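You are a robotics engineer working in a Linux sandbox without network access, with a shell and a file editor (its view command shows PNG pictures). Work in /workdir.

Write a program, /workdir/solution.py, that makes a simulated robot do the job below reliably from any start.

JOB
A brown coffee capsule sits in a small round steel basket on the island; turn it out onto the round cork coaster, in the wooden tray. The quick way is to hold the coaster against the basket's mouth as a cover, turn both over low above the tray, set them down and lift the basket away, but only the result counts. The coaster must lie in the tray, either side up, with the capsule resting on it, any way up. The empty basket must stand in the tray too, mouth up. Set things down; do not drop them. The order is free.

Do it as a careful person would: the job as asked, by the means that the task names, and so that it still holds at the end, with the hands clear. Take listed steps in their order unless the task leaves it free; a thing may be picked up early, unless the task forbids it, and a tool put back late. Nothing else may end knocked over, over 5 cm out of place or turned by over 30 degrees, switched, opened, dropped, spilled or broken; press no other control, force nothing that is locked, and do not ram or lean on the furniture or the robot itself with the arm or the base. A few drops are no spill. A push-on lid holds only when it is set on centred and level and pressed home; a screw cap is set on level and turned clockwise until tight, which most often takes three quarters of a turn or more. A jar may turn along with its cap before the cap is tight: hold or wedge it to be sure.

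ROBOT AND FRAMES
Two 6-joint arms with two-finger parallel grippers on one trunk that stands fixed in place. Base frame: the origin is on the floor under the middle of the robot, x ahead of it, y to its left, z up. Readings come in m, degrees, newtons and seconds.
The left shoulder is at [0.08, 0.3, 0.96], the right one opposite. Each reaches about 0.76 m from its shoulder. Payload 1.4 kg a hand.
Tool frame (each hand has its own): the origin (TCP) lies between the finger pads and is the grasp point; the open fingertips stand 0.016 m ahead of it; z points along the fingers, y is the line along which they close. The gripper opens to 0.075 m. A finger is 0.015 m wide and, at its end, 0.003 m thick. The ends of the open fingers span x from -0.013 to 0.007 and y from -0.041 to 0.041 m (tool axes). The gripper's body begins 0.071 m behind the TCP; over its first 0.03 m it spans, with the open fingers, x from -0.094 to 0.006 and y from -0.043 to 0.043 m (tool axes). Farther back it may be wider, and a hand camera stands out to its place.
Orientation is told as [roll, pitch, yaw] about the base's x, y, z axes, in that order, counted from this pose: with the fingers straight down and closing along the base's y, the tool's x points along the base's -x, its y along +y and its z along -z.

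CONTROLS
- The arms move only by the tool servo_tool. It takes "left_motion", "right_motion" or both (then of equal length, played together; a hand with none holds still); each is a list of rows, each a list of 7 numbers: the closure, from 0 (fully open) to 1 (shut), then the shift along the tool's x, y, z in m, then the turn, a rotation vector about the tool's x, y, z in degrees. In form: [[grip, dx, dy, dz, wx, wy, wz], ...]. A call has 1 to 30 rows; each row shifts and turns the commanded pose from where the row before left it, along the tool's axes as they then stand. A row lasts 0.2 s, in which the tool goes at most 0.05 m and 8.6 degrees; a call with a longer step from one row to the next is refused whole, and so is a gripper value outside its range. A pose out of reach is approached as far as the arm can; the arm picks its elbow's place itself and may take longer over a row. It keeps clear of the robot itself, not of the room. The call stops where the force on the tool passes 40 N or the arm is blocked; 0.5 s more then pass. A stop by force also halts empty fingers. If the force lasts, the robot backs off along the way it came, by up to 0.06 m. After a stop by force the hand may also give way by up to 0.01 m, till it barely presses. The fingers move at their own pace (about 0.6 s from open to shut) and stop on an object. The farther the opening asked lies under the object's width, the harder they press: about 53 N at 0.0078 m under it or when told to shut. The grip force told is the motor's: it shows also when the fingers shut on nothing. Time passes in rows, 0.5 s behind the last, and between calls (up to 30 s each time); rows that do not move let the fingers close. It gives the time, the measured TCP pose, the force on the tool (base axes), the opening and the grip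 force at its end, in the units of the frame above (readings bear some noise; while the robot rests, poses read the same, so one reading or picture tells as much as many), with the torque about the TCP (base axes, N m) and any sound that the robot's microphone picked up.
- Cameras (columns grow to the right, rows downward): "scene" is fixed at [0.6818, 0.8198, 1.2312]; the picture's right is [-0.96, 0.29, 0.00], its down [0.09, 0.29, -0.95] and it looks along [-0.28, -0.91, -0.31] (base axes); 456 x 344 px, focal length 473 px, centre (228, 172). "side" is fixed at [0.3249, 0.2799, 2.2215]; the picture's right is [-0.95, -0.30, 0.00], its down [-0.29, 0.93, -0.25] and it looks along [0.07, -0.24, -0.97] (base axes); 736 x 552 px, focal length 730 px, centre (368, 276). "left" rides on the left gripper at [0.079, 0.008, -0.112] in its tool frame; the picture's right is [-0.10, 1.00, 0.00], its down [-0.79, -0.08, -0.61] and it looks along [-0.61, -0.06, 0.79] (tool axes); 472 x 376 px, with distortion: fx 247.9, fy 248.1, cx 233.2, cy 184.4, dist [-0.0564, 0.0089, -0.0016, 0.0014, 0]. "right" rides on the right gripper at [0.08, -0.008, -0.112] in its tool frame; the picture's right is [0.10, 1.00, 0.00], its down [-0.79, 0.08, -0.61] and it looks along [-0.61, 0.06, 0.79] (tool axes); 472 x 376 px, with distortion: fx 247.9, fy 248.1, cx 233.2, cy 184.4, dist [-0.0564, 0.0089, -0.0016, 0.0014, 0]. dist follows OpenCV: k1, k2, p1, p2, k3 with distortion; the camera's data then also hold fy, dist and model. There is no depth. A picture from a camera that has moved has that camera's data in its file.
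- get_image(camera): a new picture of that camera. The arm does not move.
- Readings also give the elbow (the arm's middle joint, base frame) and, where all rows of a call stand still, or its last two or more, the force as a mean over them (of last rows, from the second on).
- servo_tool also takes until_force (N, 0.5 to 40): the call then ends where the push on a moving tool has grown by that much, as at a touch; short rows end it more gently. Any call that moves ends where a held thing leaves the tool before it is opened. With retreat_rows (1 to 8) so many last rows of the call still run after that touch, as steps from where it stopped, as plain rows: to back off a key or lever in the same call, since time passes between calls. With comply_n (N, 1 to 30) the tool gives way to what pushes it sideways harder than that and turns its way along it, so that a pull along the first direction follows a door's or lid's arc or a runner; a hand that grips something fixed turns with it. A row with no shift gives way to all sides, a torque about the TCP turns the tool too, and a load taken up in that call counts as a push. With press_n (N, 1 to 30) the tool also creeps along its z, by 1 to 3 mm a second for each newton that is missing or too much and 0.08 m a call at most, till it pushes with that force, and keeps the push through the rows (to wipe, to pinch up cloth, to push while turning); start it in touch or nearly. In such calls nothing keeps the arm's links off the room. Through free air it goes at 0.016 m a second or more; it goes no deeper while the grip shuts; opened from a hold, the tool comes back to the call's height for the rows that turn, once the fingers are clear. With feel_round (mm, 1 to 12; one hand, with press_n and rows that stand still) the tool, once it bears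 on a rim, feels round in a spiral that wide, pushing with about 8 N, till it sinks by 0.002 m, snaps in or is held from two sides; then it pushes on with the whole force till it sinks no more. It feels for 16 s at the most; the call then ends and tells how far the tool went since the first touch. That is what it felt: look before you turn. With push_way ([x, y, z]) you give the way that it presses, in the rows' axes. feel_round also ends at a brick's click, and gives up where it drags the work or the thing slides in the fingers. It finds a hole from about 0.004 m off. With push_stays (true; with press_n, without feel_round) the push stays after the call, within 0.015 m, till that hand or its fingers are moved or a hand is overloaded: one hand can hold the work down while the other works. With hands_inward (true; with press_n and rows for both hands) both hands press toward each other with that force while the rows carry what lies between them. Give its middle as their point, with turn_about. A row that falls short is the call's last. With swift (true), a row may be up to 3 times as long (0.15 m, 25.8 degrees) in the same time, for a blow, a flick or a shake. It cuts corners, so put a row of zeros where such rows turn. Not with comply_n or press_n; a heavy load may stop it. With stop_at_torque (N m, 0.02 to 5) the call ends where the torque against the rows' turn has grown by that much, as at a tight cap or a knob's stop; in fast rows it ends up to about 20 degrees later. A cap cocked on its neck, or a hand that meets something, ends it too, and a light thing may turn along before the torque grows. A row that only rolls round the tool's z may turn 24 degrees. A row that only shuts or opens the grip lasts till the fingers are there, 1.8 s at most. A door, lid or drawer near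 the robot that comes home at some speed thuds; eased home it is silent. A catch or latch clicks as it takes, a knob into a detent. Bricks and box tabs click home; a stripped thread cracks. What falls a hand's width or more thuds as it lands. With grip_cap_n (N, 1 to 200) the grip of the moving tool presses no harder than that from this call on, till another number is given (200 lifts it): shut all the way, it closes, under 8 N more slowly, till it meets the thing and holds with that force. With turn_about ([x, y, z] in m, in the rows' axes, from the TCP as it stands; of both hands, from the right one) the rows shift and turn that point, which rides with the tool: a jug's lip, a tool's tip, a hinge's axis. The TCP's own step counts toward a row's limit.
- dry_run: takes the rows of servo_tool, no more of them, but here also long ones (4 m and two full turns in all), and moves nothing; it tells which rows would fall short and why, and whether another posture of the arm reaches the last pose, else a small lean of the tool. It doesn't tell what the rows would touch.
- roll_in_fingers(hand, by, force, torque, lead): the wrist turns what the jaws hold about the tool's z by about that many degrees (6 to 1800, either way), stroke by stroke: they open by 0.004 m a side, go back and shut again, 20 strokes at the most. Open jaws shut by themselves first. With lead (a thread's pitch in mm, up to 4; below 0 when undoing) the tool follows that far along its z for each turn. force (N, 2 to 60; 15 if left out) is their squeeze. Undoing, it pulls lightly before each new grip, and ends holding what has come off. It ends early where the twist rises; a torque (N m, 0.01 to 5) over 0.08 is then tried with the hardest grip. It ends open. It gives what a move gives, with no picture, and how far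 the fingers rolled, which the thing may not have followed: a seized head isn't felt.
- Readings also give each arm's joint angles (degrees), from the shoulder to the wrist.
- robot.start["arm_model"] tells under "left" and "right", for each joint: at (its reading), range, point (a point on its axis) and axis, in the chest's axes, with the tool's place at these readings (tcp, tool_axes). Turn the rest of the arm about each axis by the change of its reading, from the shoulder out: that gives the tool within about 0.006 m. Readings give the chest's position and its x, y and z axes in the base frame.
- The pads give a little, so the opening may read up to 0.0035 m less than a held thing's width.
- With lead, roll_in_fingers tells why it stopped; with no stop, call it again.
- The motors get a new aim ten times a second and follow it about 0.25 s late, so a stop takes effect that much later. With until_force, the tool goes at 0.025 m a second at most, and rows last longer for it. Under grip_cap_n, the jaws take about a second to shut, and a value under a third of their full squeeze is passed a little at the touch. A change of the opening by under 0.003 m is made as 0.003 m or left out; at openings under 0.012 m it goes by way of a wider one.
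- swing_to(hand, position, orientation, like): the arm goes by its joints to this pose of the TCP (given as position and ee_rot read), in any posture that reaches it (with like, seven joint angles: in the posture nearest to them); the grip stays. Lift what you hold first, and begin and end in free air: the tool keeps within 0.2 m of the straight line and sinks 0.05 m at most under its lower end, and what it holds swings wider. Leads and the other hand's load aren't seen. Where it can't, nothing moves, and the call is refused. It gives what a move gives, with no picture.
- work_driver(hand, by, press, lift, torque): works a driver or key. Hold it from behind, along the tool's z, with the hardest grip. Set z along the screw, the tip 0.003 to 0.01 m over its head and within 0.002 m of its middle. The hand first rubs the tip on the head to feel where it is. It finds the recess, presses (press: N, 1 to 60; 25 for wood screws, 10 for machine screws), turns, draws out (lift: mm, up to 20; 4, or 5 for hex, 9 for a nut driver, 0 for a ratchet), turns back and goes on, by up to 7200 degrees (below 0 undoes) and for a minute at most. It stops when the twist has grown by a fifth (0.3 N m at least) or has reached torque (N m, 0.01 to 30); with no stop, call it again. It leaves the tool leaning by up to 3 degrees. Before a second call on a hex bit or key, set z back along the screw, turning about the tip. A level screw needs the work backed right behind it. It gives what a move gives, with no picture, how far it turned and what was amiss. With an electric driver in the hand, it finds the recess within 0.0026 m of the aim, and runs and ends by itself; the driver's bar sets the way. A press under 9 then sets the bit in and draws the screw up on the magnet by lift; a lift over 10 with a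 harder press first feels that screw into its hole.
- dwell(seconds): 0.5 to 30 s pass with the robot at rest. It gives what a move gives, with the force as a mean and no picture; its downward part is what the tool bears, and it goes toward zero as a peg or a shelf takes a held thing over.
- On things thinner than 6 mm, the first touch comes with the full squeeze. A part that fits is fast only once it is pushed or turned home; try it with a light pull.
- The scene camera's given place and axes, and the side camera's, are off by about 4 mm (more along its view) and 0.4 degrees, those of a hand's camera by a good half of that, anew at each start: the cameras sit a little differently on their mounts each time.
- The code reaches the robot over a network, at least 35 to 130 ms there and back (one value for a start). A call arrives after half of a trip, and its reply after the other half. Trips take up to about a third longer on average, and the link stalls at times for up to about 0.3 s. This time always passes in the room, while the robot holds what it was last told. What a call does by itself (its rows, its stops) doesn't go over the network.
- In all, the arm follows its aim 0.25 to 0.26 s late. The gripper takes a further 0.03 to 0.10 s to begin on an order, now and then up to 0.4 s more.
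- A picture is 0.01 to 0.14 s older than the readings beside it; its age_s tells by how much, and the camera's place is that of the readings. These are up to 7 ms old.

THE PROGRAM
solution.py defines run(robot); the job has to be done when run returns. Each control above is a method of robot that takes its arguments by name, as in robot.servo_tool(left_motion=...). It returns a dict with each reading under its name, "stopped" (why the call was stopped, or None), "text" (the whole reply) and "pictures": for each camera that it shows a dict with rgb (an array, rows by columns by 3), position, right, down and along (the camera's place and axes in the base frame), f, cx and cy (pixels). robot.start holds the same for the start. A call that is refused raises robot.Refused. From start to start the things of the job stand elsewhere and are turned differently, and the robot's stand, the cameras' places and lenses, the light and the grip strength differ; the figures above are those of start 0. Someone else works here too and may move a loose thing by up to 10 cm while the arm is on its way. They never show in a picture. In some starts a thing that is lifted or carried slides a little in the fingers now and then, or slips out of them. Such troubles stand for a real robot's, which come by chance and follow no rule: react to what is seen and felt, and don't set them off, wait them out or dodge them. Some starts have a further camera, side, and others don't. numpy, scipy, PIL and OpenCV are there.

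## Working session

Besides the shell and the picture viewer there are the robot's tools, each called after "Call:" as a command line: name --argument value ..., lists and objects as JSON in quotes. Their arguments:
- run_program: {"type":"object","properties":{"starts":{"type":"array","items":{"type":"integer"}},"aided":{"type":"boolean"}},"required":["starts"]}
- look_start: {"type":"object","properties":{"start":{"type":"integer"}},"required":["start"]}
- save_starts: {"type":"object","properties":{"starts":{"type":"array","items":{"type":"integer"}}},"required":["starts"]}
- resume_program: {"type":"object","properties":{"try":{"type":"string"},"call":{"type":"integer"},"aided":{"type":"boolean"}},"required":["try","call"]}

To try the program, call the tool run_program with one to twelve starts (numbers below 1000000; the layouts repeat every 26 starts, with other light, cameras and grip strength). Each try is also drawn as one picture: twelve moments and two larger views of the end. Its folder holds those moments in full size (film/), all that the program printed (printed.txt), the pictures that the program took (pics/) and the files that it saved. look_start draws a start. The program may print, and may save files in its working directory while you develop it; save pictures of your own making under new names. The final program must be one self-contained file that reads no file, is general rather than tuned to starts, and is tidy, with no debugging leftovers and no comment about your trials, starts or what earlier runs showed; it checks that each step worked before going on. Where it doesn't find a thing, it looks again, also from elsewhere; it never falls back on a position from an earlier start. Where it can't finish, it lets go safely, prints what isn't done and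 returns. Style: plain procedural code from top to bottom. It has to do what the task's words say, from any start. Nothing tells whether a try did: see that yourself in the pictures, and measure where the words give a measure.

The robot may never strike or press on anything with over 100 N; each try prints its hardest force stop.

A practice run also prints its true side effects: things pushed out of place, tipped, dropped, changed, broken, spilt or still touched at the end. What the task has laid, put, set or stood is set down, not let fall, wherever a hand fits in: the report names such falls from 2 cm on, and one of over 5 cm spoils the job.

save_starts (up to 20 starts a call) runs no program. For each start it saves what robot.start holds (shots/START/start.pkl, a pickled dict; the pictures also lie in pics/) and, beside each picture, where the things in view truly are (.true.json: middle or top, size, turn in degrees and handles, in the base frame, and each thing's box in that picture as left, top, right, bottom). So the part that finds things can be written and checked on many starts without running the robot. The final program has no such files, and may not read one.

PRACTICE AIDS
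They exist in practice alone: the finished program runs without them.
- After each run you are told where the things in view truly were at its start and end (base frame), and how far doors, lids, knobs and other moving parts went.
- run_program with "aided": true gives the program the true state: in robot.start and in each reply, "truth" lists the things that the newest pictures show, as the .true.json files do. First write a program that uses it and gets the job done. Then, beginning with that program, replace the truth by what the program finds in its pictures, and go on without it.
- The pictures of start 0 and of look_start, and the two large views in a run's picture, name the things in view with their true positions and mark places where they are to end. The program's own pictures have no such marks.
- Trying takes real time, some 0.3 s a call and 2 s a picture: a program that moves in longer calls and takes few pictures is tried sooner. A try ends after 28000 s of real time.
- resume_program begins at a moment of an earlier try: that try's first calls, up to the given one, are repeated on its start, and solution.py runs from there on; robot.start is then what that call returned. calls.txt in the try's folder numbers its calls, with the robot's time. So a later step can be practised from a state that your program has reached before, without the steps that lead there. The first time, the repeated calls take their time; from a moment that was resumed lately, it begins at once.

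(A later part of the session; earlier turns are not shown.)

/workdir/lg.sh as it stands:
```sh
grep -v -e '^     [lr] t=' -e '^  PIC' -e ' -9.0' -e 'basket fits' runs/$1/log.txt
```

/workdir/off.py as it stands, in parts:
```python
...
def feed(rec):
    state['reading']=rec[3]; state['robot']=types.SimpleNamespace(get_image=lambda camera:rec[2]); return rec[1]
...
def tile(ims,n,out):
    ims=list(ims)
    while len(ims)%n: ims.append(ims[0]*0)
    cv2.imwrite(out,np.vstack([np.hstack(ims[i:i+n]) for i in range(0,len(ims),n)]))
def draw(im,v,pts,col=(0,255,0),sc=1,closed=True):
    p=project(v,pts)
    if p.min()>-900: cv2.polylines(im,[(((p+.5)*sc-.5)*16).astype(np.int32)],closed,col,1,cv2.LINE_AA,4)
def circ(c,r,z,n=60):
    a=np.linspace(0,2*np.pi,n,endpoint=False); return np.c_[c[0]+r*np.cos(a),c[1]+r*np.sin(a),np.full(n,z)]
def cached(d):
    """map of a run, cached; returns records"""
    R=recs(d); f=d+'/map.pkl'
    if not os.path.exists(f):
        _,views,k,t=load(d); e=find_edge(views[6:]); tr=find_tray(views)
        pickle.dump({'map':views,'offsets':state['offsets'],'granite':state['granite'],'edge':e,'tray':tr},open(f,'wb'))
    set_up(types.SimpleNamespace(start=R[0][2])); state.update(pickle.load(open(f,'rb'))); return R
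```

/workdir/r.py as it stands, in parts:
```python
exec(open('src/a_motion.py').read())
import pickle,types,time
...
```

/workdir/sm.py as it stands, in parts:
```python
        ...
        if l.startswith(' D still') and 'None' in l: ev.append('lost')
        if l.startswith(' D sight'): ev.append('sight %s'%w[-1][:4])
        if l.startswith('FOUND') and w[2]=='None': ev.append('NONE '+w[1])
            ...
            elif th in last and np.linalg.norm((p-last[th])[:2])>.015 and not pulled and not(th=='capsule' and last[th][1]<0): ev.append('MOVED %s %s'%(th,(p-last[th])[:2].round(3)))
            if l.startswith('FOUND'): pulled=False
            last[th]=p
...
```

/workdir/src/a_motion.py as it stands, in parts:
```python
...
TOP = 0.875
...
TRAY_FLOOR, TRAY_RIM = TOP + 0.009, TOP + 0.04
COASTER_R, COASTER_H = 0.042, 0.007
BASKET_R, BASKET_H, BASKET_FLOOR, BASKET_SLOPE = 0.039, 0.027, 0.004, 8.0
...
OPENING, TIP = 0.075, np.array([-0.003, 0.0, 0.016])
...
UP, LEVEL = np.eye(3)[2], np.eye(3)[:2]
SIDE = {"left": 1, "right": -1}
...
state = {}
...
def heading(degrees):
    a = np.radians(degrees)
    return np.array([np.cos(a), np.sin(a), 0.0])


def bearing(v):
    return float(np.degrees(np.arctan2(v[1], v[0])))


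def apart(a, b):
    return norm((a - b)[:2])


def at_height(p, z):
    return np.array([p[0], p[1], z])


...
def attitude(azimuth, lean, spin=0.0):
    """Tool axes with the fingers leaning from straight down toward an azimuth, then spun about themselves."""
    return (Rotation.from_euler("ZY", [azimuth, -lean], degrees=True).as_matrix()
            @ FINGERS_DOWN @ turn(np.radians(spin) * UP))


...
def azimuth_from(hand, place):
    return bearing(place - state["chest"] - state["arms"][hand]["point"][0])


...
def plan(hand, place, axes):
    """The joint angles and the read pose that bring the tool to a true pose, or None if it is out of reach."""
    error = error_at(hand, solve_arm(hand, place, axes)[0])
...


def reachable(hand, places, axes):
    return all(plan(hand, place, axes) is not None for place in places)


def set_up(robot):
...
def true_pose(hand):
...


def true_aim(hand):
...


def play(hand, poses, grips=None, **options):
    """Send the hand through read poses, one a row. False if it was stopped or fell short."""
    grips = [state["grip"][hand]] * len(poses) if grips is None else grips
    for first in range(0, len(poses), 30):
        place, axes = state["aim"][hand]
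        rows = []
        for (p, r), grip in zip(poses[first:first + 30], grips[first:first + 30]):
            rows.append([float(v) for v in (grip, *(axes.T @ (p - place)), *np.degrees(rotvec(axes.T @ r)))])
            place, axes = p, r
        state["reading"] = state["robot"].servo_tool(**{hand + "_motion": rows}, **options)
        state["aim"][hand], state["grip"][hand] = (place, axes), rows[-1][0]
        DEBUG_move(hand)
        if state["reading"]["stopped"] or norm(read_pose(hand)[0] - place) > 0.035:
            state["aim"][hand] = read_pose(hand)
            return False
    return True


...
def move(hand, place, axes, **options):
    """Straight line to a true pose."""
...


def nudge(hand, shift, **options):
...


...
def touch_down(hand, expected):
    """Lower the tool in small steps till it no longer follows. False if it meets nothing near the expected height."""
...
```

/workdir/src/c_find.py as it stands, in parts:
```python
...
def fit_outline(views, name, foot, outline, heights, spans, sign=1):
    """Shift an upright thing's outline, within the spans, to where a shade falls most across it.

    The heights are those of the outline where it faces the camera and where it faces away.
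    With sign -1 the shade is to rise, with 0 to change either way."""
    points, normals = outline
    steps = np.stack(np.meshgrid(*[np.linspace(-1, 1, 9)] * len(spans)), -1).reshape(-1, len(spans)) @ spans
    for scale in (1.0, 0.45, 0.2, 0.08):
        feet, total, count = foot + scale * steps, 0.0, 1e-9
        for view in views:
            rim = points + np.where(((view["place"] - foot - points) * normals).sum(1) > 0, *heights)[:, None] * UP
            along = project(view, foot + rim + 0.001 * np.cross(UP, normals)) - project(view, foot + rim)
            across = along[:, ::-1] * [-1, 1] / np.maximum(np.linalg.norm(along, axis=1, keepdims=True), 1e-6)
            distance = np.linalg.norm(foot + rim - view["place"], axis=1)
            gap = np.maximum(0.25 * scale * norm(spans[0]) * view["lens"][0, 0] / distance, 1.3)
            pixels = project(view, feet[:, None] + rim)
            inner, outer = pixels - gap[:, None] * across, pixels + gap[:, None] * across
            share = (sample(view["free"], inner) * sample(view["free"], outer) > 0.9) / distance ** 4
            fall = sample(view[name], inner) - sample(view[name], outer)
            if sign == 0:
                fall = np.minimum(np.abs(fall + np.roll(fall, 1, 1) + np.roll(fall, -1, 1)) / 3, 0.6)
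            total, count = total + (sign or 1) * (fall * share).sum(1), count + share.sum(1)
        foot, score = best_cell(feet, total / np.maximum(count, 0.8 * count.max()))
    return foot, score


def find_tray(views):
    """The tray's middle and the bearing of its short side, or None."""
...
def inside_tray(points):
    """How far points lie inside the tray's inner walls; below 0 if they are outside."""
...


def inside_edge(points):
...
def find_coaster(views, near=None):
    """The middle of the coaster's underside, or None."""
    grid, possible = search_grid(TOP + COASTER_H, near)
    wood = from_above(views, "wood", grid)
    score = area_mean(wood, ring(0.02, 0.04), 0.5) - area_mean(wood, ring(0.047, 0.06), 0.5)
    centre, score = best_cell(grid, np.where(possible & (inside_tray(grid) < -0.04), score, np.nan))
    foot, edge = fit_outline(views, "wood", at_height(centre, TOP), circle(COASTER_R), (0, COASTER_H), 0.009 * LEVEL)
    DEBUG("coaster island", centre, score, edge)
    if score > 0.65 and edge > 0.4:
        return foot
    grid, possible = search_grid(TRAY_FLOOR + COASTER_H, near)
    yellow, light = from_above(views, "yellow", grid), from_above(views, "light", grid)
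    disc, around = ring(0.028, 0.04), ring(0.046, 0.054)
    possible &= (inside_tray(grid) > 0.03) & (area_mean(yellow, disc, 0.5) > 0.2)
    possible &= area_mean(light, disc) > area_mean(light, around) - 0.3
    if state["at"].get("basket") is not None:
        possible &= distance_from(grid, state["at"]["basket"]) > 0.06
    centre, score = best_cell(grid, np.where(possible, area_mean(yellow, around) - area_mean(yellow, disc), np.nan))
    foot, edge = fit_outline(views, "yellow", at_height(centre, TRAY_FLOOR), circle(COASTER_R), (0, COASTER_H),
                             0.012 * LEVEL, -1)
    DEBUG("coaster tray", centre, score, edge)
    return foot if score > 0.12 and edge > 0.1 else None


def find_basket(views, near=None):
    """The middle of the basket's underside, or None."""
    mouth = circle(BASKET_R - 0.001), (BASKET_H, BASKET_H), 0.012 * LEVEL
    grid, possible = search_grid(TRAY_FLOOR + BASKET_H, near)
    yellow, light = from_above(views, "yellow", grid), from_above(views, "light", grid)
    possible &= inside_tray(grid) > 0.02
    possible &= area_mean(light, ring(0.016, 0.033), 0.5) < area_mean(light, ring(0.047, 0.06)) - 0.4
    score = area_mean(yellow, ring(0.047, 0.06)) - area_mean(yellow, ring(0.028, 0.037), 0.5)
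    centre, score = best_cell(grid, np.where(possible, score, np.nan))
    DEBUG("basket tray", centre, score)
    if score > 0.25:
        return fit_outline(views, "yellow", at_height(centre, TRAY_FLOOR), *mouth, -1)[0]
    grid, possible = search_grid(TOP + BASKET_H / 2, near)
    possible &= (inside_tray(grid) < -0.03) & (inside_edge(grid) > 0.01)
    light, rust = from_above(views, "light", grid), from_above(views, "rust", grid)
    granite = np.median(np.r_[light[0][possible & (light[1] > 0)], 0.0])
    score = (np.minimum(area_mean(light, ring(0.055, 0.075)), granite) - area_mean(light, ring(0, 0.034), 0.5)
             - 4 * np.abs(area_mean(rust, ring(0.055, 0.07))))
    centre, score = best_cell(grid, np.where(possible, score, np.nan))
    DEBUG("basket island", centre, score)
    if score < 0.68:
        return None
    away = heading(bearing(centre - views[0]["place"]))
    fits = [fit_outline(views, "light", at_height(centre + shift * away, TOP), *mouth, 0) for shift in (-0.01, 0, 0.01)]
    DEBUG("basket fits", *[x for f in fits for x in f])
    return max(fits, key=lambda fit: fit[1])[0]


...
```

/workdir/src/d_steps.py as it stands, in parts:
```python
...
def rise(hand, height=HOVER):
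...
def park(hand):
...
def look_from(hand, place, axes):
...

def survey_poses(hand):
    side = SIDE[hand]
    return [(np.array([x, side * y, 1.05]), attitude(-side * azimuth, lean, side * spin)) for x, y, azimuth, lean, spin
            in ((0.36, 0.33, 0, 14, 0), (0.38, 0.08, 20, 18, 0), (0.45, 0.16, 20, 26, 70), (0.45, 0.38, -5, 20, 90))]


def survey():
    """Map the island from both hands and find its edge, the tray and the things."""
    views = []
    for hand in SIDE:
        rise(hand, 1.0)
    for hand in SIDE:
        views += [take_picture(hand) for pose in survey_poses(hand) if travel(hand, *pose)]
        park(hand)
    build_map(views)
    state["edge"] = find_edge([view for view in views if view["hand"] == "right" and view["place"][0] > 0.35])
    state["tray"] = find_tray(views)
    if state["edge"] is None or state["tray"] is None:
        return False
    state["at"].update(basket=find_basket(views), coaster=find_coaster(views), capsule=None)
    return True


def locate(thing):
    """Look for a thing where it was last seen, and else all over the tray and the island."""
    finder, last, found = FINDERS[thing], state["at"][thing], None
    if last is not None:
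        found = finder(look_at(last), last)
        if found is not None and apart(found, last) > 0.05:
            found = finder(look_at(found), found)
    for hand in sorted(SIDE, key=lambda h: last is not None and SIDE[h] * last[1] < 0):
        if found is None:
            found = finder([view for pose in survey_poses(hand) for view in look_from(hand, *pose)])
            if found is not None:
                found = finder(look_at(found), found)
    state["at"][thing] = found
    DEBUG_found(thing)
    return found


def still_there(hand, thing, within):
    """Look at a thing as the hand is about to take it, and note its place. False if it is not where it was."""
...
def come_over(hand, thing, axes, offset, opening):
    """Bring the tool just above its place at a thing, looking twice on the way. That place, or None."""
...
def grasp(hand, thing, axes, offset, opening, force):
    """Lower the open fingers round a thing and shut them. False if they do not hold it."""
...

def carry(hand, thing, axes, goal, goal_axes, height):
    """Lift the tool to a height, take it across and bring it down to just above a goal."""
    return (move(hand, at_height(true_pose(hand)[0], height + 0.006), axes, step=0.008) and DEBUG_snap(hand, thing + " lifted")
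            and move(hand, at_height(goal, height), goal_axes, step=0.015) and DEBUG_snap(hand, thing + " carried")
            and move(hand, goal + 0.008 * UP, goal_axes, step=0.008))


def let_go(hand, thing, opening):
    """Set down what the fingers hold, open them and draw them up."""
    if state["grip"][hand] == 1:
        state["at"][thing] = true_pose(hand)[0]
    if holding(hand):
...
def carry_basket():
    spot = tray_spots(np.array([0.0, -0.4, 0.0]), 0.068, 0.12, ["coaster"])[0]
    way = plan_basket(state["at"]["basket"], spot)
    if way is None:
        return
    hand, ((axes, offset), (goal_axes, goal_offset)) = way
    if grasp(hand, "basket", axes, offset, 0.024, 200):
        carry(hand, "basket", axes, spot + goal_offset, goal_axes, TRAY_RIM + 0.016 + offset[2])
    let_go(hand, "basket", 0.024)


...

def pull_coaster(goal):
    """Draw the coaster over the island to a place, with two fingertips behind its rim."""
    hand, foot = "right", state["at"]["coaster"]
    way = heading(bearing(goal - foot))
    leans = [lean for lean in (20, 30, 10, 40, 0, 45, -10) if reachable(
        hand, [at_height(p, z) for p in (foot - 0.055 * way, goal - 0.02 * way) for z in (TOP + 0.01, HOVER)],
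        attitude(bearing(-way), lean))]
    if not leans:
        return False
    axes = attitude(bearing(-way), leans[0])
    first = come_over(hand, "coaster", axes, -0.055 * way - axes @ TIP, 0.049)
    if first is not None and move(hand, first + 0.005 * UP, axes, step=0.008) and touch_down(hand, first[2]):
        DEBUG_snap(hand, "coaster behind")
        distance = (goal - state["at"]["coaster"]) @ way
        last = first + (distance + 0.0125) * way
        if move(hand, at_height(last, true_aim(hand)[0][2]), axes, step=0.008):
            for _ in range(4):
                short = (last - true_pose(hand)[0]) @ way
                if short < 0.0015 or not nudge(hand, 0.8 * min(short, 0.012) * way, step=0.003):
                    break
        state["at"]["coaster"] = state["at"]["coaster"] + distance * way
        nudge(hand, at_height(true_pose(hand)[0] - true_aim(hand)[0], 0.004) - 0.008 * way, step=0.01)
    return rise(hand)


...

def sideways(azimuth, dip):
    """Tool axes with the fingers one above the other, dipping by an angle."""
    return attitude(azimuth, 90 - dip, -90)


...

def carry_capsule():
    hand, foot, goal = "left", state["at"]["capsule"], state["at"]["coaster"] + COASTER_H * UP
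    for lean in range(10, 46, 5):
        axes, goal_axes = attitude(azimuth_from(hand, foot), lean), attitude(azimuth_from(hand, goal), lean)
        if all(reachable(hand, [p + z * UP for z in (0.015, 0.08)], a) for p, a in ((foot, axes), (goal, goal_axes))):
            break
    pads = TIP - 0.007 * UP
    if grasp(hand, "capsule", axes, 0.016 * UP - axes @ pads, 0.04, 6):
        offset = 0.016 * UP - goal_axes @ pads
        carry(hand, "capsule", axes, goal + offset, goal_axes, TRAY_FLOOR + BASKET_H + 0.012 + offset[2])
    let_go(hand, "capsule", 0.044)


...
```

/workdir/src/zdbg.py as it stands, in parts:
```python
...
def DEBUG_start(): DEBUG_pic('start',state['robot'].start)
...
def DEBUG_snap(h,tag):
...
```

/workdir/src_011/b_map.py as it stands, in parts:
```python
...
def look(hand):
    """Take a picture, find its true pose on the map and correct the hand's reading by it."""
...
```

```bash
cd /workdir; grep 'D edge' runs/012_start9/log.txt; grep -B14 -A12 'SNAP coaster behind' runs/012_start9/log.txt | cut -c1-140; echo; sh lg.sh 013_start34 | head -14 | cut -c1-140; grep -A24 'D carry basket' runs/013_start34/log.txt | head -26| cut -c1-120; sh lg.sh 013_start22 | grep -e 'FOUND coaster' -e 'still coaster' | cut -c1-100
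```

```text
 D edge 0.0781 0.3655 0.006
     r t=94.5 p=[ 0.4976 -0.2246  0.9233] lag=[-1.9 -0.4  3.3] w=0.0489 gf=0.0 
     r t=95.4 p=[ 0.4978 -0.2239  0.9233] lag=[-0.5  0.4  4.3] w=0.0489 gf=0.0 
  PIC 22 right 
 D coaster island [ 0.4454 -0.2243  0.882 ] 0.998 0.7747
 D still coaster [-0.001  -0.0004  0.    ]
FOUND coaster [ 0.4484 -0.2248  0.875 ] true [0.444, -0.222, 0.878] yaw 59.0 tilt 0
     r t=97.0 p=[ 0.4956 -0.2233  0.8995] lag=[0.4 1.8 5.5] w=0.0489 gf=0.1 
     r t=97.8 p=[ 0.4948 -0.224   0.8959] lag=[-0.4  1.1  4.9] w=0.0489 gf=0.0 
     r t=98.6 p=[ 0.4962 -0.2239  0.8939] lag=[1.  1.2 5.9] w=0.0489 gf=0.2 
     r t=99.4 p=[ 0.4965 -0.2243  0.8909] lag=[1.3 0.8 5.9] w=0.0489 gf=0.1 
     r t=100.2 p=[ 0.4965 -0.2242  0.8906] lag=[1.3 0.9 8.6] w=0.0489 gf=0.0 
     r t=101.0 p=[ 0.4965 -0.2242  0.8905] lag=[ 1.3  0.9 11.5] w=0.0487 gf=0.1 
     r t=101.9 p=[ 0.4964 -0.2242  0.8909] lag=[1.2 0.9 3.4] w=0.0487 gf=0.0 
  PIC 23 right coaster behind
SNAP coaster behind w 0.0487 true [0.444, -0.222, 0.878] yaw 59.0 tilt 0
     r t=104.8 p=[ 0.421  -0.2239  0.8909] lag=[10.4  0.7  3.3] w=0.0489 gf=0.6 
     r t=106.0 p=[ 0.413  -0.2233  0.8909] lag=[10.8  1.2  3.3] w=0.0489 gf=0.0 
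     r t=106.9 p=[ 0.4121 -0.2237  0.891 ] lag=[11.8  0.7  3.4] w=0.0489 gf=0.0 
     r t=107.7 p=[ 0.4099 -0.2236  0.891 ] lag=[10.8  0.9  3.4] w=0.0489 gf=0.0 
     r t=108.7 p=[ 0.4123 -0.2241  0.8907] lag=[-5.7 -0.5 -0.7] w=0.0489 gf=0.0 
     r t=110.1 p=[ 0.4155 -0.2232  0.9633] lag=[-2.5  0.3 -6.7] w=0.0489 gf=0.0 
     r t=111.2 p=[ 0.4159 -0.2234  0.9642] lag=[-2.1  0.1 -5.8] w=0.075 gf=0.2 
     r t=112.4 p=[ 0.3817 -0.2238  0.9798] lag=[-2.5 -1.2 -0.2] w=0.075 gf=0.0 
  PIC 24 right 
 D coaster island [ 0.3684 -0.2244  0.882 ] 0.9743 0.5982
FOUND coaster [ 0.3692 -0.2246  0.875 ] true [0.365, -0.223, 0.878] yaw 61.0 tilt 0
     r t=115.3 p=[ 0.2382 -0.5204  1.038 ] lag=[-1.7 -0.4 -1.9] w=0.075 gf=0.1 

 D edge 0.1043 0.4195 -0.018
 D tray [0.53  0.32  0.905] 0.7068 -9
 D basket tray [0.594 0.184 0.911] -0.2346
 D basket island [ 0.568  -0.012   0.8885] 1.0201
 D coaster island [ 0.522 -0.172  0.882] 0.9434 0.6119
 D carry basket
 D basket island [0.5624 0.011  0.8885] 0.8945
 D still basket [-0.0002  0.0004  0.    ]
FOUND basket [ 0.5662 -0.0086  0.875 ] true [0.56, -0.02, 0.888] yaw -90.0 tilt 0
 D basket island [0.5582 0.0254 0.8885] 0.7735
 D still basket [-0.0081  0.0379  0.    ]
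FOUND basket [0.5582 0.0293 0.875 ] true [0.56, -0.02, 0.888] yaw -90.0 tilt 0
SNAP basket down w 0.0241 true [0.56, -0.02, 0.888] yaw -90.0 tilt 0
 D basket island [0.5622 0.0073 0.8885] 1.0736
 D carry basket
     l t=36.9 p=[0.5235 0.052  0.9814] lag=[-2.3  2.4  1. ] w=0.075 gf=0.0 
  PIC 9 left 
 D basket tray [ 0.3764 -0.199   0.911 ] -9.0
 D basket island [0.5624 0.011  0.8885] 0.8945
 D basket fits [0.5437 0.0191 0.875 ] 0.2114 [ 0.5661 -0.0084  0.875 ] 0.4809 [ 0.5662 -0.0086  0.875 ] 0.4821
 D still basket [-0.0002  0.0004  0.    ]
FOUND basket [ 0.5662 -0.0086  0.875 ] true [0.56, -0.02, 0.888] yaw -90.0 tilt 0
     l t=38.7 p=[0.5866 0.0262 0.9328] lag=[0.8 2.4 4.8] w=0.0241 gf=0.0 
  PIC 10 left 
 D basket tray [ 0.3762 -0.1986  0.911 ] -9.0
 D basket island [0.5582 0.0254 0.8885] 0.7735
 D basket fits [0.5582 0.0293 0.875 ] 0.1629 [0.5475 0.0212 0.875 ] 0.1569 [0.5474 0.0211 0.875 ] 0.1563
 D still basket [-0.0081  0.0379  0.    ]
FOUND basket [0.5582 0.0293 0.875 ] true [0.56, -0.02, 0.888] yaw -90.0 tilt 0
  PIC 11 left basket down
SNAP basket down w 0.0241 true [0.56, -0.02, 0.888] yaw -90.0 tilt 0
     l t=39.9 p=[0.5882 0.0275 0.9325] lag=[0.9 2.6 4.9] w=0.0241 gf=0.0 
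     l t=41.1 p=[0.5883 0.0273 0.9746] lag=[0.9 2.4 4.6] w=0.0241 gf=0.1 
     l t=42.6 p=[0.5884 0.0269 0.9751] lag=[0.9 2.  5.1] w=0.075 gf=0.0 
     l t=44.0 p=[0.5353 0.0439 0.9724] lag=[ 1.7  1.2 -4.9] w=0.075 gf=0.0 
  PIC 12 left 
 D basket tray [ 0.3682 -0.1607  0.911 ] -9.0
 D basket island [0.5622 0.0073 0.8885] 1.0736
 D basket fits [0.5508 0.0011 0.875 ] 0.2409 [ 0.5665 -0.0091  0.875 ] 0.4653 [ 0.5665 -0.009   0.875 ] 0.4652
--
 D still coaster [ 0.0007 -0.001   0.    ]
FOUND coaster [ 0.5443 -0.2522  0.875 ] true [0.547, -0.254, 0.878] yaw -157.0 tilt 0
 D still coaster [0.0012 0.004  0.    ]
FOUND coaster [ 0.5454 -0.2482  0.875 ] true [0.562, -0.236, 0.878] yaw -157.0 tilt 0
FOUND coaster [ 0.5945 -0.1905  0.875 ] true [0.598, -0.192, 0.878] yaw -158.0 tilt 0
 D still coaster None
FOUND coaster [ 0.5945 -0.1905  0.875 ] true [0.598, -0.192, 0.878] yaw -158.0 tilt 0
FOUND coaster [ 0.5946 -0.1908  0.875 ] true [0.598, -0.192, 0.878] yaw -158.0 tilt 0
 D still coaster [ 0.0001 -0.0007  0.    ]
FOUND coaster [ 0.5946 -0.1916  0.875 ] true [0.598, -0.192, 0.878] yaw -158.0 tilt 0
 D still coaster [0.0004 0.0007 0.    ]
FOUND coaster [ 0.5951 -0.1909  0.875 ] true [0.598, -0.192, 0.878] yaw -158.0 tilt 0
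FOUND coaster [ 0.382  -0.1889  0.875 ] true [0.383, -0.192, 0.878] yaw -155.0 tilt 0
 D still coaster [-0.0005  0.0003  0.    ]
FOUND coaster [ 0.3815 -0.1886  0.875 ] true [0.383, -0.192, 0.878] yaw -155.0 tilt 0
 D still coaster [-0.0017 -0.0016  0.    ]
FOUND coaster [ 0.3798 -0.1902  0.875 ] true [0.383, -0.192, 0.878] yaw -155.0 tilt 0
FOUND coaster [ 0.3766 -0.1899  0.875 ] true [0.377, -0.192, 0.878] yaw -155.0 tilt 0
 D still coaster [-0.0002 -0.0002  0.    ]
FOUND coaster [ 0.3764 -0.1901  0.875 ] true [0.377, -0.192, 0.878] yaw -155.0 tilt 0
 D still coaster [-0.0014 -0.0006  0.    ]
FOUND coaster [ 0.375  -0.1907  0.875 ] true [0.377, -0.192, 0.878] yaw -155.0 tilt 0
FOUND coaster [ 0.3745 -0.191   0.875 ] true [0.375, -0.194, 0.878] yaw -155.0 tilt 0
FOUND coaster [0.5112 0.3158 0.884 ] true [0.511, 0.316, 0.887] yaw -120.0 tilt 0
```

```bash
cd /workdir; grep -n -i -e drag -e 'press_n' e?.py | head -20; ls -d runs/00[0-8]*; for d in runs/00[3-8]*; do echo $d; grep -i -m6 -e drag -e pull $d/printed.txt $d/log.txt 2>/dev/null | cut -c1-170; done; cat runs/01[23]_*/log.txt | grep 'basket fits' | awk '{print $NF}' | sort -n | tr '\n' ' '
```

```text
runs/003_start3
runs/004_start10
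runs/005_start19
runs/006_start13
runs/007_start13
runs/008_start0
runs/008_start1
runs/003_start3
runs/004_start10
runs/005_start19
runs/006_start13
runs/007_start13
runs/008_start0
runs/008_start1
0.1563 0.1788 0.1978 0.2103 0.2288 0.4378 0.4468 0.4622 0.4647 0.4652 0.4685 0.4694 0.4728 0.473 0.4763 0.4807 0.4821 0.4823 0.4838 0.4851 0.4853 0.4874 0.4891 0.4892 0.4896 0.4907 0.4941 0.4945 0.4976 0.4996 0.4998 0.501 0.5022 0.5028 0.5063 0.5085 0.5086 0.5117 0.5121 0.5127 0.5129 0.5167 0.5185 0.5185 0.5187 0.5208 0.523 0.5259 0.5269 0.5274 0.5274 0.5293 0.5297 0.5341 0.5387 0.5393 0.5394 
```

```bash
cd /workdir; cat > t17.py <<'E'
exec(open('off.py').read())
L=[]
def DEBUG(*a): L.append(a)
ims=[]
for d in ('runs/013_start22','runs/012_start4','runs/012_start0','runs/012_start9','runs/013_start23','runs/013_start36'):
    R=cached(d)
    for i,r in enumerate(R):
        if r[0]=='coaster behind':
            feed(r); state['at']=r[4]['at']; state['edge']=r[4]['edge']; last=state['at']['coaster']; v=look(r[1]); L.clear(); f=find_coaster([v],last)
            print(d[5:],i,'matched',v['matched'],'inside %.3f'%inside_edge(last),None if f is None else ((f-last)*1e3).round(1),[round(x,2) for x in L[0][2:]])
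            im=v['rgb'][:200,:,::-1].copy()
            if f is not None: draw(im,v,circ(f,.042,.882))
            ims.append(im)
tile(ims[:12],4,'v/t.png')
E
python3 t17.py
```

```text
013_start22 19 matched 121 inside 0.188 [49.7 57.2  0. ] [0.99, 0.52]
013_start22 30 matched 16 inside 0.238 [-0.3 -0.6  0. ] [0.97, 0.52]
013_start22 34 matched 426 inside 0.022 [-0.  0.  0.] [0.99, 0.51]
013_start22 38 matched 415 inside 0.018 [-0.1 -0.2  0. ] [0.99, 0.48]
012_start4 22 matched 171 inside 0.176 [2.8 0.9 0. ] [0.96, 0.41]
012_start4 26 matched 388 inside 0.019 [0.3 0.  0. ] [0.97, 0.62]
012_start0 19 matched 275 inside 0.131 [ 1.2 -0.7  0. ] [0.99, 0.56]
012_start0 23 matched 429 inside 0.065 [0.5 0.  0. ] [1.0, 0.53]
012_start9 23 matched 408 inside 0.085 [0.1 0.  0. ] [1.0, 0.76]
013_start23 22 matched 302 inside 0.140 [0.2 0.  0. ] [0.99, 0.62]
013_start23 26 matched 467 inside 0.058 [0.1 0.2 0. ] [0.99, 0.66]
013_start36 22 matched 286 inside 0.090 [ 0.8 -1.2  0. ] [1.0, 0.54]
013_start36 26 matched 408 inside 0.058 [ 0.7 -0.2  0. ] [1.0, 0.55]
```

View /workdir/v/t.png

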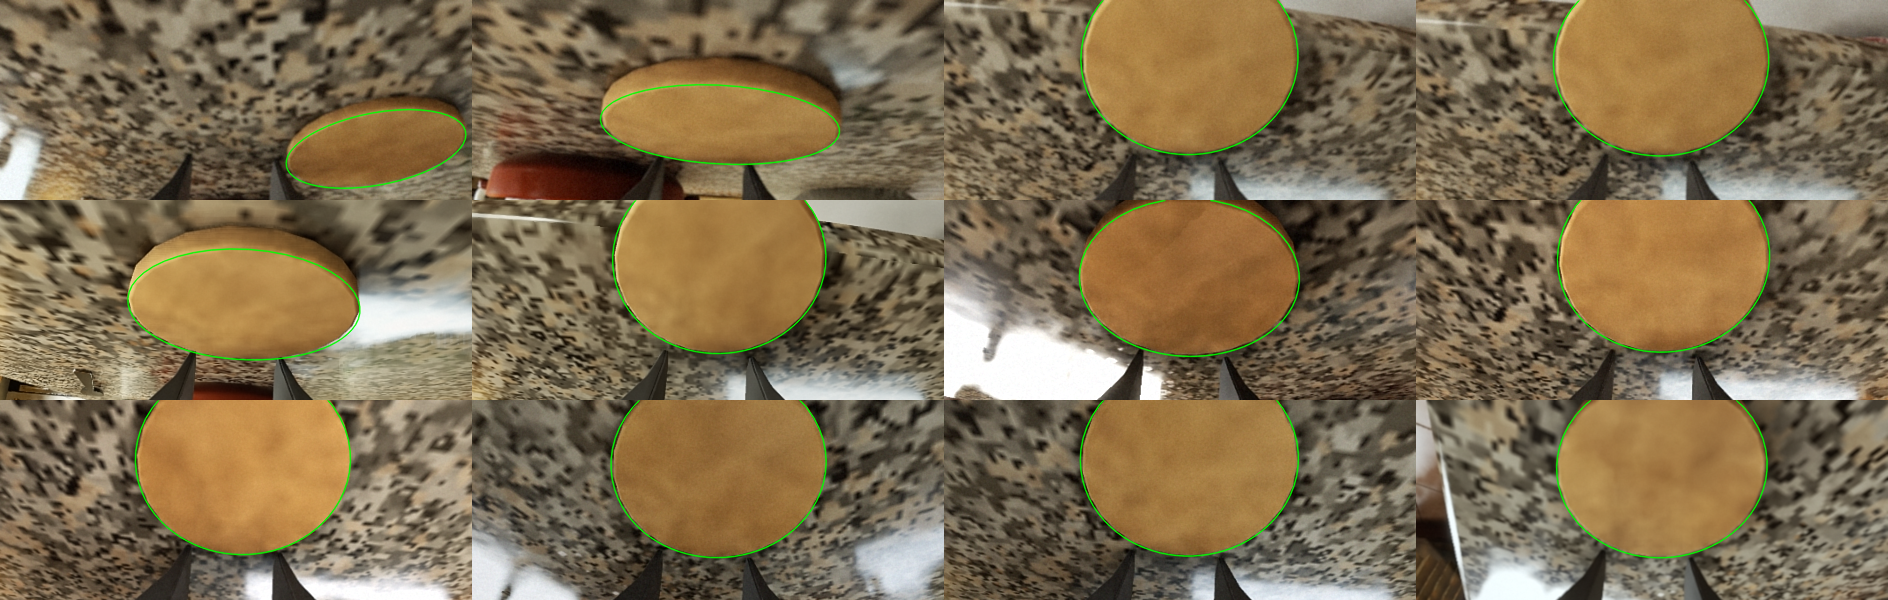

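```bash
cd /workdir; tail -22 runs/013_start20/log.txt | cut -c1-150; tail -3 runs/013_start20/calls.txt | cut -c1-300
```

```text
     r t=54.3 p=[0.4199 0.127  0.9091] lag=[0.3 0.8 3.3] w=0.0241 gf=0.1 
     r t=55.7 p=[0.4212 0.1264 0.9757] lag=[ 1.5 -0.   5.8] w=0.0241 gf=0.0 
     r t=60.6 p=[ 0.2425 -0.5253  1.0403] lag=[ 2.4 -5.3  0.6] w=0.0241 gf=0.1 
     l t=63.8 p=[0.4263 0.123  0.9819] lag=[0.3 0.5 2.2] w=0.0749 gf=0.2 
  PIC 16 left 
 D basket tray [0.4468 0.11   0.911 ] 0.5015
FOUND basket [0.4468 0.1089 0.884 ] true [0.452, 0.105, 0.897] yaw -99.0 tilt 0
 D carry coaster
     l t=67.3 p=[0.2412 0.5215 1.0396] lag=[ 1.2  1.4 -0.2] w=0.0749 gf=0.0 
     r t=68.5 p=[ 0.2423 -0.5248  1.04  ] lag=[ 2.2 -4.9  0.3] w=0.0749 gf=0.1 
     r t=71.3 p=[ 0.5111 -0.2548  0.9835] lag=[-2.3  2.   4.2] w=0.0749 gf=0.0 
  PIC 17 right 
 D coaster island [ 0.5627 -0.2762  0.882 ] 0.9876 0.7772
 D still coaster [0.0001 0.     0.    ]
FOUND coaster [ 0.5648 -0.2782  0.875 ] true [0.57, -0.274, 0.878] yaw -55.0 tilt 0
     r t=73.4 p=[ 0.6002 -0.2943  0.9189] lag=[-3.8  0.1  0.9] w=0.049 gf=0.1 
  PIC 18 right 
 D coaster island [ 0.6348 -0.2242  0.882 ] 0.9931 0.7416
 D still coaster [0.0752 0.0563 0.    ]
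FOUND coaster [ 0.64   -0.2219  0.875 ] true [0.644, -0.218, 0.878] yaw -55.0 tilt 0
     r t=74.8 p=[ 0.6064 -0.2914  0.9717] lag=[0.7 1.4 1.8] w=0.049 gf=0.1 
     r t=76.2 p=[ 0.6066 -0.2914  0.9721] lag=[0.9 1.4 2.3] w=0.0749 gf=0.1 
54 73.4 s get_image
55 74.8 s servo_tool
56 76.2 s servo_tool
```

```bash
cd /workdir; python3 - <<'E'
def rep(f,*pairs):
    s=open(f).read()
    for a,b in pairs:
        assert s.count(a)==1,(f,a,s.count(a)); s=s.replace(a,b)
    open(f,'w').write(s)
rep('src/a_motion.py',
("""    return all(plan(hand, place, axes) is not None for place in places)
""","""    return all(plan(hand, place + 0.006 * heading(azimuth_from(hand, place)), axes) is not None for place in places)
"""),
("""        state["reading"] = state["robot"].servo_tool(**{hand + "_motion": rows}, **options)
""","""        try:
            state["reading"] = state["robot"].servo_tool(**{hand + "_motion": rows}, **options)
        except state["robot"].Refused:
            return False
"""))
rep('src/c_find.py',
("feets, total" if 0 else "feet, total, count = foot + scale * steps, 0.0, 1e-9","feet, total, count = foot + scale * steps, 0.0, np.full(len(steps), 1e-9)"),
("if score > 0.65 and edge > 0.4:","if score > 0.7 and edge > 0.3:"),
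("""    fits = [fit_outline(views, "light", at_height(centre + shift * away, TOP), *mouth, 0) for shift in (-0.01, 0, 0.01)]
    DEBUG("basket fits", *[x for f in fits for x in f])
    return max(fits, key=lambda fit: fit[1])[0]
""","""    foot, edge = max((fit_outline(views, "light", at_height(centre + shift * away, TOP), *mouth, 0)
                      for shift in (-0.012, 0.004, 0.02, 0.036)), key=lambda fit: fit[1])
    DEBUG("basket fits", foot, edge)
    return foot if edge > 0.3 else None
"""))
s=open('src/d_steps.py').read()
a=s.index('def pull_coaster'); b=s.index('def sideways')
s=s[:a]+'''def plan_pull(hand, foot, goal):
    """The tool's axes, the fingertips' place from the coaster's middle and the goal of a pull, or None.

    The fingertips go behind the rim; where they can't, they press on the top for a short pull."""
    way = heading(bearing(goal - foot))
    for tips, end in ((-0.055 * way, goal), (0.02 * way + COASTER_H * UP, foot + 0.06 * way)):
        if inside_tray(foot + tips) < -0.045 and (end is goal or inside_edge(end) > 0.04):
            for lean in (20, 30, 10, 40, 0, 45):
                axes = attitude(bearing(-way), lean)
                if reachable(hand, [p + tips - axes @ TIP + z * UP for p in (foot, end) for z in (0, 0.08)], axes):
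                    return axes, tips, end
    return None


def pull_coaster(goal):
    """Draw the coaster over the island toward a place with two fingertips, the last part by sight."""
    hand, way = "right", heading(bearing(goal - state["at"]["coaster"]))
    pull = plan_pull(hand, state["at"]["coaster"], goal)
    if pull is None:
        return False
    axes, tips, goal = pull
    on_top = tips[2] > 0
    first = come_over(hand, "coaster", axes, tips - axes @ TIP, 0.025 if on_top else 0.049)
    if (first is not None and move(hand, first + 0.005 * UP, axes, step=0.008) and touch_down(hand, first[2])
            and still_there(hand, "coaster", 0.012)):
        DEBUG("pull", on_top)
        press = 0.012 if on_top else 0.0
        distance = max((goal - state["at"]["coaster"]) @ way, 0.0)
        pulled = nudge(hand, -press * UP) and nudge(hand, (distance + 0.004) * way, step=0.008)
        state["at"]["coaster"] = state["at"]["coaster"] + (distance - 0.012) * way
        for _ in range(5):
            if not (pulled and still_there(hand, "coaster", 0.03)):
                break
            distance = (goal - state["at"]["coaster"]) @ way
            DEBUG("left", distance)
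            pulled = distance > 0.002 and nudge(hand, 0.85 * distance * way, step=0.004)
        lag = true_pose(hand)[0] - true_aim(hand)[0]
        nudge(hand, at_height(lag, 0.004 + press) - (0.0 if on_top else 0.008) * way, step=0.01)
    return rise(hand)


def coaster_to_edge():
    """Draw the coaster partly over the island's edge, where the left hand can take it by its faces."""
    for _ in range(6):
        foot = state["at"]["coaster"]
        if foot is None or inside_tray(foot) > 0:
            return False
        goal = np.array([foot[0], np.clip(foot[1], -0.215, -0.135), TOP])
        aside = apart(goal, foot) > 0.03
        if not aside and inside_edge(foot) < 0.017:
            return True
        goal = goal if aside else foot
        if not pull_coaster(goal + ((0.06 if aside else 0.011) - inside_edge(goal)) * state["edge"][1]):
            return False
        locate("coaster")
    return False


'''+s[b:]
a=s.index('def carry_capsule')
s=s[:a]+'''def plan_capsule(hand, foot, goal):
    """The tool's axes for taking the capsule, with the fingers clear of the basket's wall, and for setting it down."""
    toward, basket = azimuth_from(hand, foot), state["at"]["basket"]
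    off_centre = 0.007 < apart(foot, basket) < BASKET_R
    twist = (bearing(foot - basket) - toward + 90) % 180 - 90 if off_centre else 0.0
    for share in (1.0, 0.6, 0.0):
        for lean in range(10, 46, 5):
            axes = attitude(toward + share * twist, lean), attitude(azimuth_from(hand, goal), lean)
            if all(reachable(hand, [p + z * UP for z in (0.015, 0.08)], a) for p, a in zip((foot, goal), axes)):
                return axes
    return None


def carry_capsule():
    hand, foot = "left", state["at"]["capsule"]
    way = plan_capsule(hand, foot, state["at"]["coaster"])
    if way is None:
        return
    (axes, offset), (goal_axes, goal_offset) = ((a, 0.016 * UP - a @ (TIP - 0.007 * UP)) for a in way)
    goal_offset = goal_offset + COASTER_H * UP
    opening = 0.04 if apart(foot, state["at"]["basket"]) < 0.08 else 0.055
    height = (TRAY_FLOOR + BASKET_H if inside_tray(foot) > 0 else TRAY_RIM) + 0.012 + offset[2]
    if (grasp(hand, "capsule", axes, offset, opening, 6)
            and carry(hand, "capsule", axes, state["at"]["coaster"] + goal_offset, goal_axes, height)):
        still_there(hand, "coaster", 0.0)
        lower(hand, state["at"]["coaster"] + goal_offset, goal_axes)
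    let_go(hand, "capsule", 0.044)


# ---------------------------------------------------------------- the job

STEPS = {"basket": carry_basket, "coaster": carry_coaster, "capsule": carry_capsule}
GOALS = {"basket": "stand in the tray", "coaster": "lie in the tray", "capsule": "rest on the coaster"}


def is_done(thing):
    foot, coaster = state["at"][thing], state["at"]["coaster"]
    if thing == "capsule":
        return foot is not None and coaster is not None and apart(foot, coaster) < 0.025
    return foot is not None and inside_tray(foot) > 0.03


def achieve(thing):
    """Look where a thing is and carry it, again and again, till it is seen in its place."""
    locate(thing)
    for _ in range(5):
        if state["at"][thing] is None or is_done(thing):
            break
        DEBUG("carry", thing)
        STEPS[thing]()
        locate(thing)
    return is_done(thing)


def run(robot):
    set_up(robot)
    DEBUG_start()
    undone = list(STEPS)
    if survey(0.0) or survey(0.03):
        for _ in range(2):
            undone = list(STEPS)
            while undone and achieve(undone[0]):
                undone.pop(0)
    for hand in SIDE:
        park(hand)
    for thing in undone:
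        print(f"Not done: the {thing} was not seen to {GOALS[thing]}.")
'''
open('src/d_steps.py','w').write(s)
rep('src/d_steps.py',
('''def carry(hand, thing, axes, goal, goal_axes, height):
    """Lift the tool to a height, take it across and bring it down to just above a goal."""
    return (move(hand, at_height(true_pose(hand)[0], height + 0.006), axes, step=0.008) and DEBUG_snap(hand, thing + " lifted")
            and move(hand, at_height(goal, height), goal_axes, step=0.015) and DEBUG_snap(hand, thing + " carried")
            and move(hand, goal + 0.008 * UP, goal_axes, step=0.008))
''','''def carry(hand, thing, axes, goal, goal_axes, height):
    """Lift the tool to a height and take it across to above a goal."""
    return (move(hand, at_height(true_pose(hand)[0], height + 0.006), axes, step=0.008) and DEBUG_snap(hand, thing + " lifted")
            and move(hand, at_height(goal, height), goal_axes, step=0.015) and DEBUG_snap(hand, thing + " carried"))


def lower(hand, goal, axes):
    """Bring the tool right above a goal and nearly down to it."""
    above = at_height(goal, true_aim(hand)[0][2])
    return move(hand, above, axes, step=0.015) and move(hand, goal + 0.008 * UP, axes, step=0.008)
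'''),
('''    if grasp(hand, "basket", axes, offset, 0.024, 200):
        carry(hand, "basket", axes, spot + goal_offset, goal_axes, TRAY_RIM + 0.016 + offset[2])
    let_go(hand, "basket", 0.024)
''','''    if (grasp(hand, "basket", axes, offset, 0.024, 200)
            and carry(hand, "basket", axes, spot + goal_offset, goal_axes, TRAY_RIM + 0.016 + offset[2])):
        lower(hand, spot + goal_offset, goal_axes)
    let_go(hand, "basket", 0.024)
    state["at"]["capsule"] = state["at"]["basket"]
'''),
('''def survey_poses(hand):
    side = SIDE[hand]
    return [(np.array([x, side * y, 1.05]), attitude''','''def survey_poses(hand, higher=0.0):
    side = SIDE[hand]
    return [(np.array([x, side * y, 1.05 + higher]), attitude'''),
('''def survey():''','''def survey(higher):'''),
('''for pose in survey_poses(hand) if travel''','''for pose in survey_poses(hand, higher) if travel'''),
('''            found = finder([view for pose in survey_poses(hand) for view in look_from(hand, *pose)])
''','''            views = [view for pose in survey_poses(hand) for view in look_from(hand, *pose)]
            if hand == "left":
                state["tray"] = find_tray(views) or state["tray"]
            found = finder(views)
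'''))
E
sed -i "s/if l.startswith(' D sight')/if l.startswith(' D pull'): pulled=True; ev.append('pull'+('TOP' if 'True' in l else ''))\n        if l.startswith(' D left'): ev[-1]+=' %.0f'%(float(w[-1])*1e3); pulled=True\n        if l.startswith(' D sight')/; s/if l.startswith('FOUND'): pulled=False/if l.startswith('FOUND') and not prev.startswith(' D still'): pulled=False/; s/^    print(d\[5:\]/        prev=l\n    print(d[5:]/; s/held={}/prev=''/" sm.py
sh b.sh; cat > t18.py <<'E'
exec(open('off.py').read())
L=[]
def DEBUG(*a): L.append(a)
for d in sorted(glob.glob('runs/012_*'))+['runs/013_start22','runs/013_start23','runs/013_start36']:
    R=cached(d); t=find_tray(state['map'][:4]); out='tray left only %s %s'%(((t[0]-state['tray'][0])*1e3).round(1),t[1]-state['tray'][1])
    for i,r in enumerate(R):
        if r[0]=='capsule carried':
            feed(r); state['at']=r[4]['at']; last=state['at']['coaster']; v=look(r[1]); L.clear(); f=find_coaster([v],last)
            print(d[5:],out,'| held capsule: coaster',None if f is None else ((f-last)*1e3).round(1),[round(x,2) for x in L[-1][2:]])
E
python3 t18.py
```

```text
012_start0 tray left only [-0.2  0.   0. ] 0.0 | held capsule: coaster [3.4 0.  0. ] [0.26, 0.18]
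012_start2 tray left only [ 0.1 -0.2  0. ] 0.0 | held capsule: coaster [-0.7  0.8  0. ] [0.25, 0.16]
012_start4 tray left only [0. 0. 0.] 0.0 | held capsule: coaster [ 0.4 -0.6  0. ] [0.25, 0.18]
012_start5 tray left only [0. 0. 0.] 0.0 | held capsule: coaster [0.4 1.8 0. ] [0.22, 0.17]
012_start7 tray left only [0. 0. 0.] 0.0 | held capsule: coaster [-2.1  1.2  0. ] [0.18, 0.15]
012_start9 tray left only [0.  0.2 0. ] 0.0 | held capsule: coaster [-0.6  1.8  0. ] [0.22, 0.17]
013_start22 tray left only [-0.4  0.   0. ] 0.0 | held capsule: coaster [-0.7  0.6  0. ] [0.25, 0.19]
013_start23 tray left only [0.1 0.  0. ] 0.0 | held capsule: coaster [-1.1  2.6  0. ] [0.21, 0.2]
013_start36 tray left only [0. 0. 0.] 0.0 | held capsule: coaster [ 1.3 -1.7  0. ] [0.19, 0.16]
```

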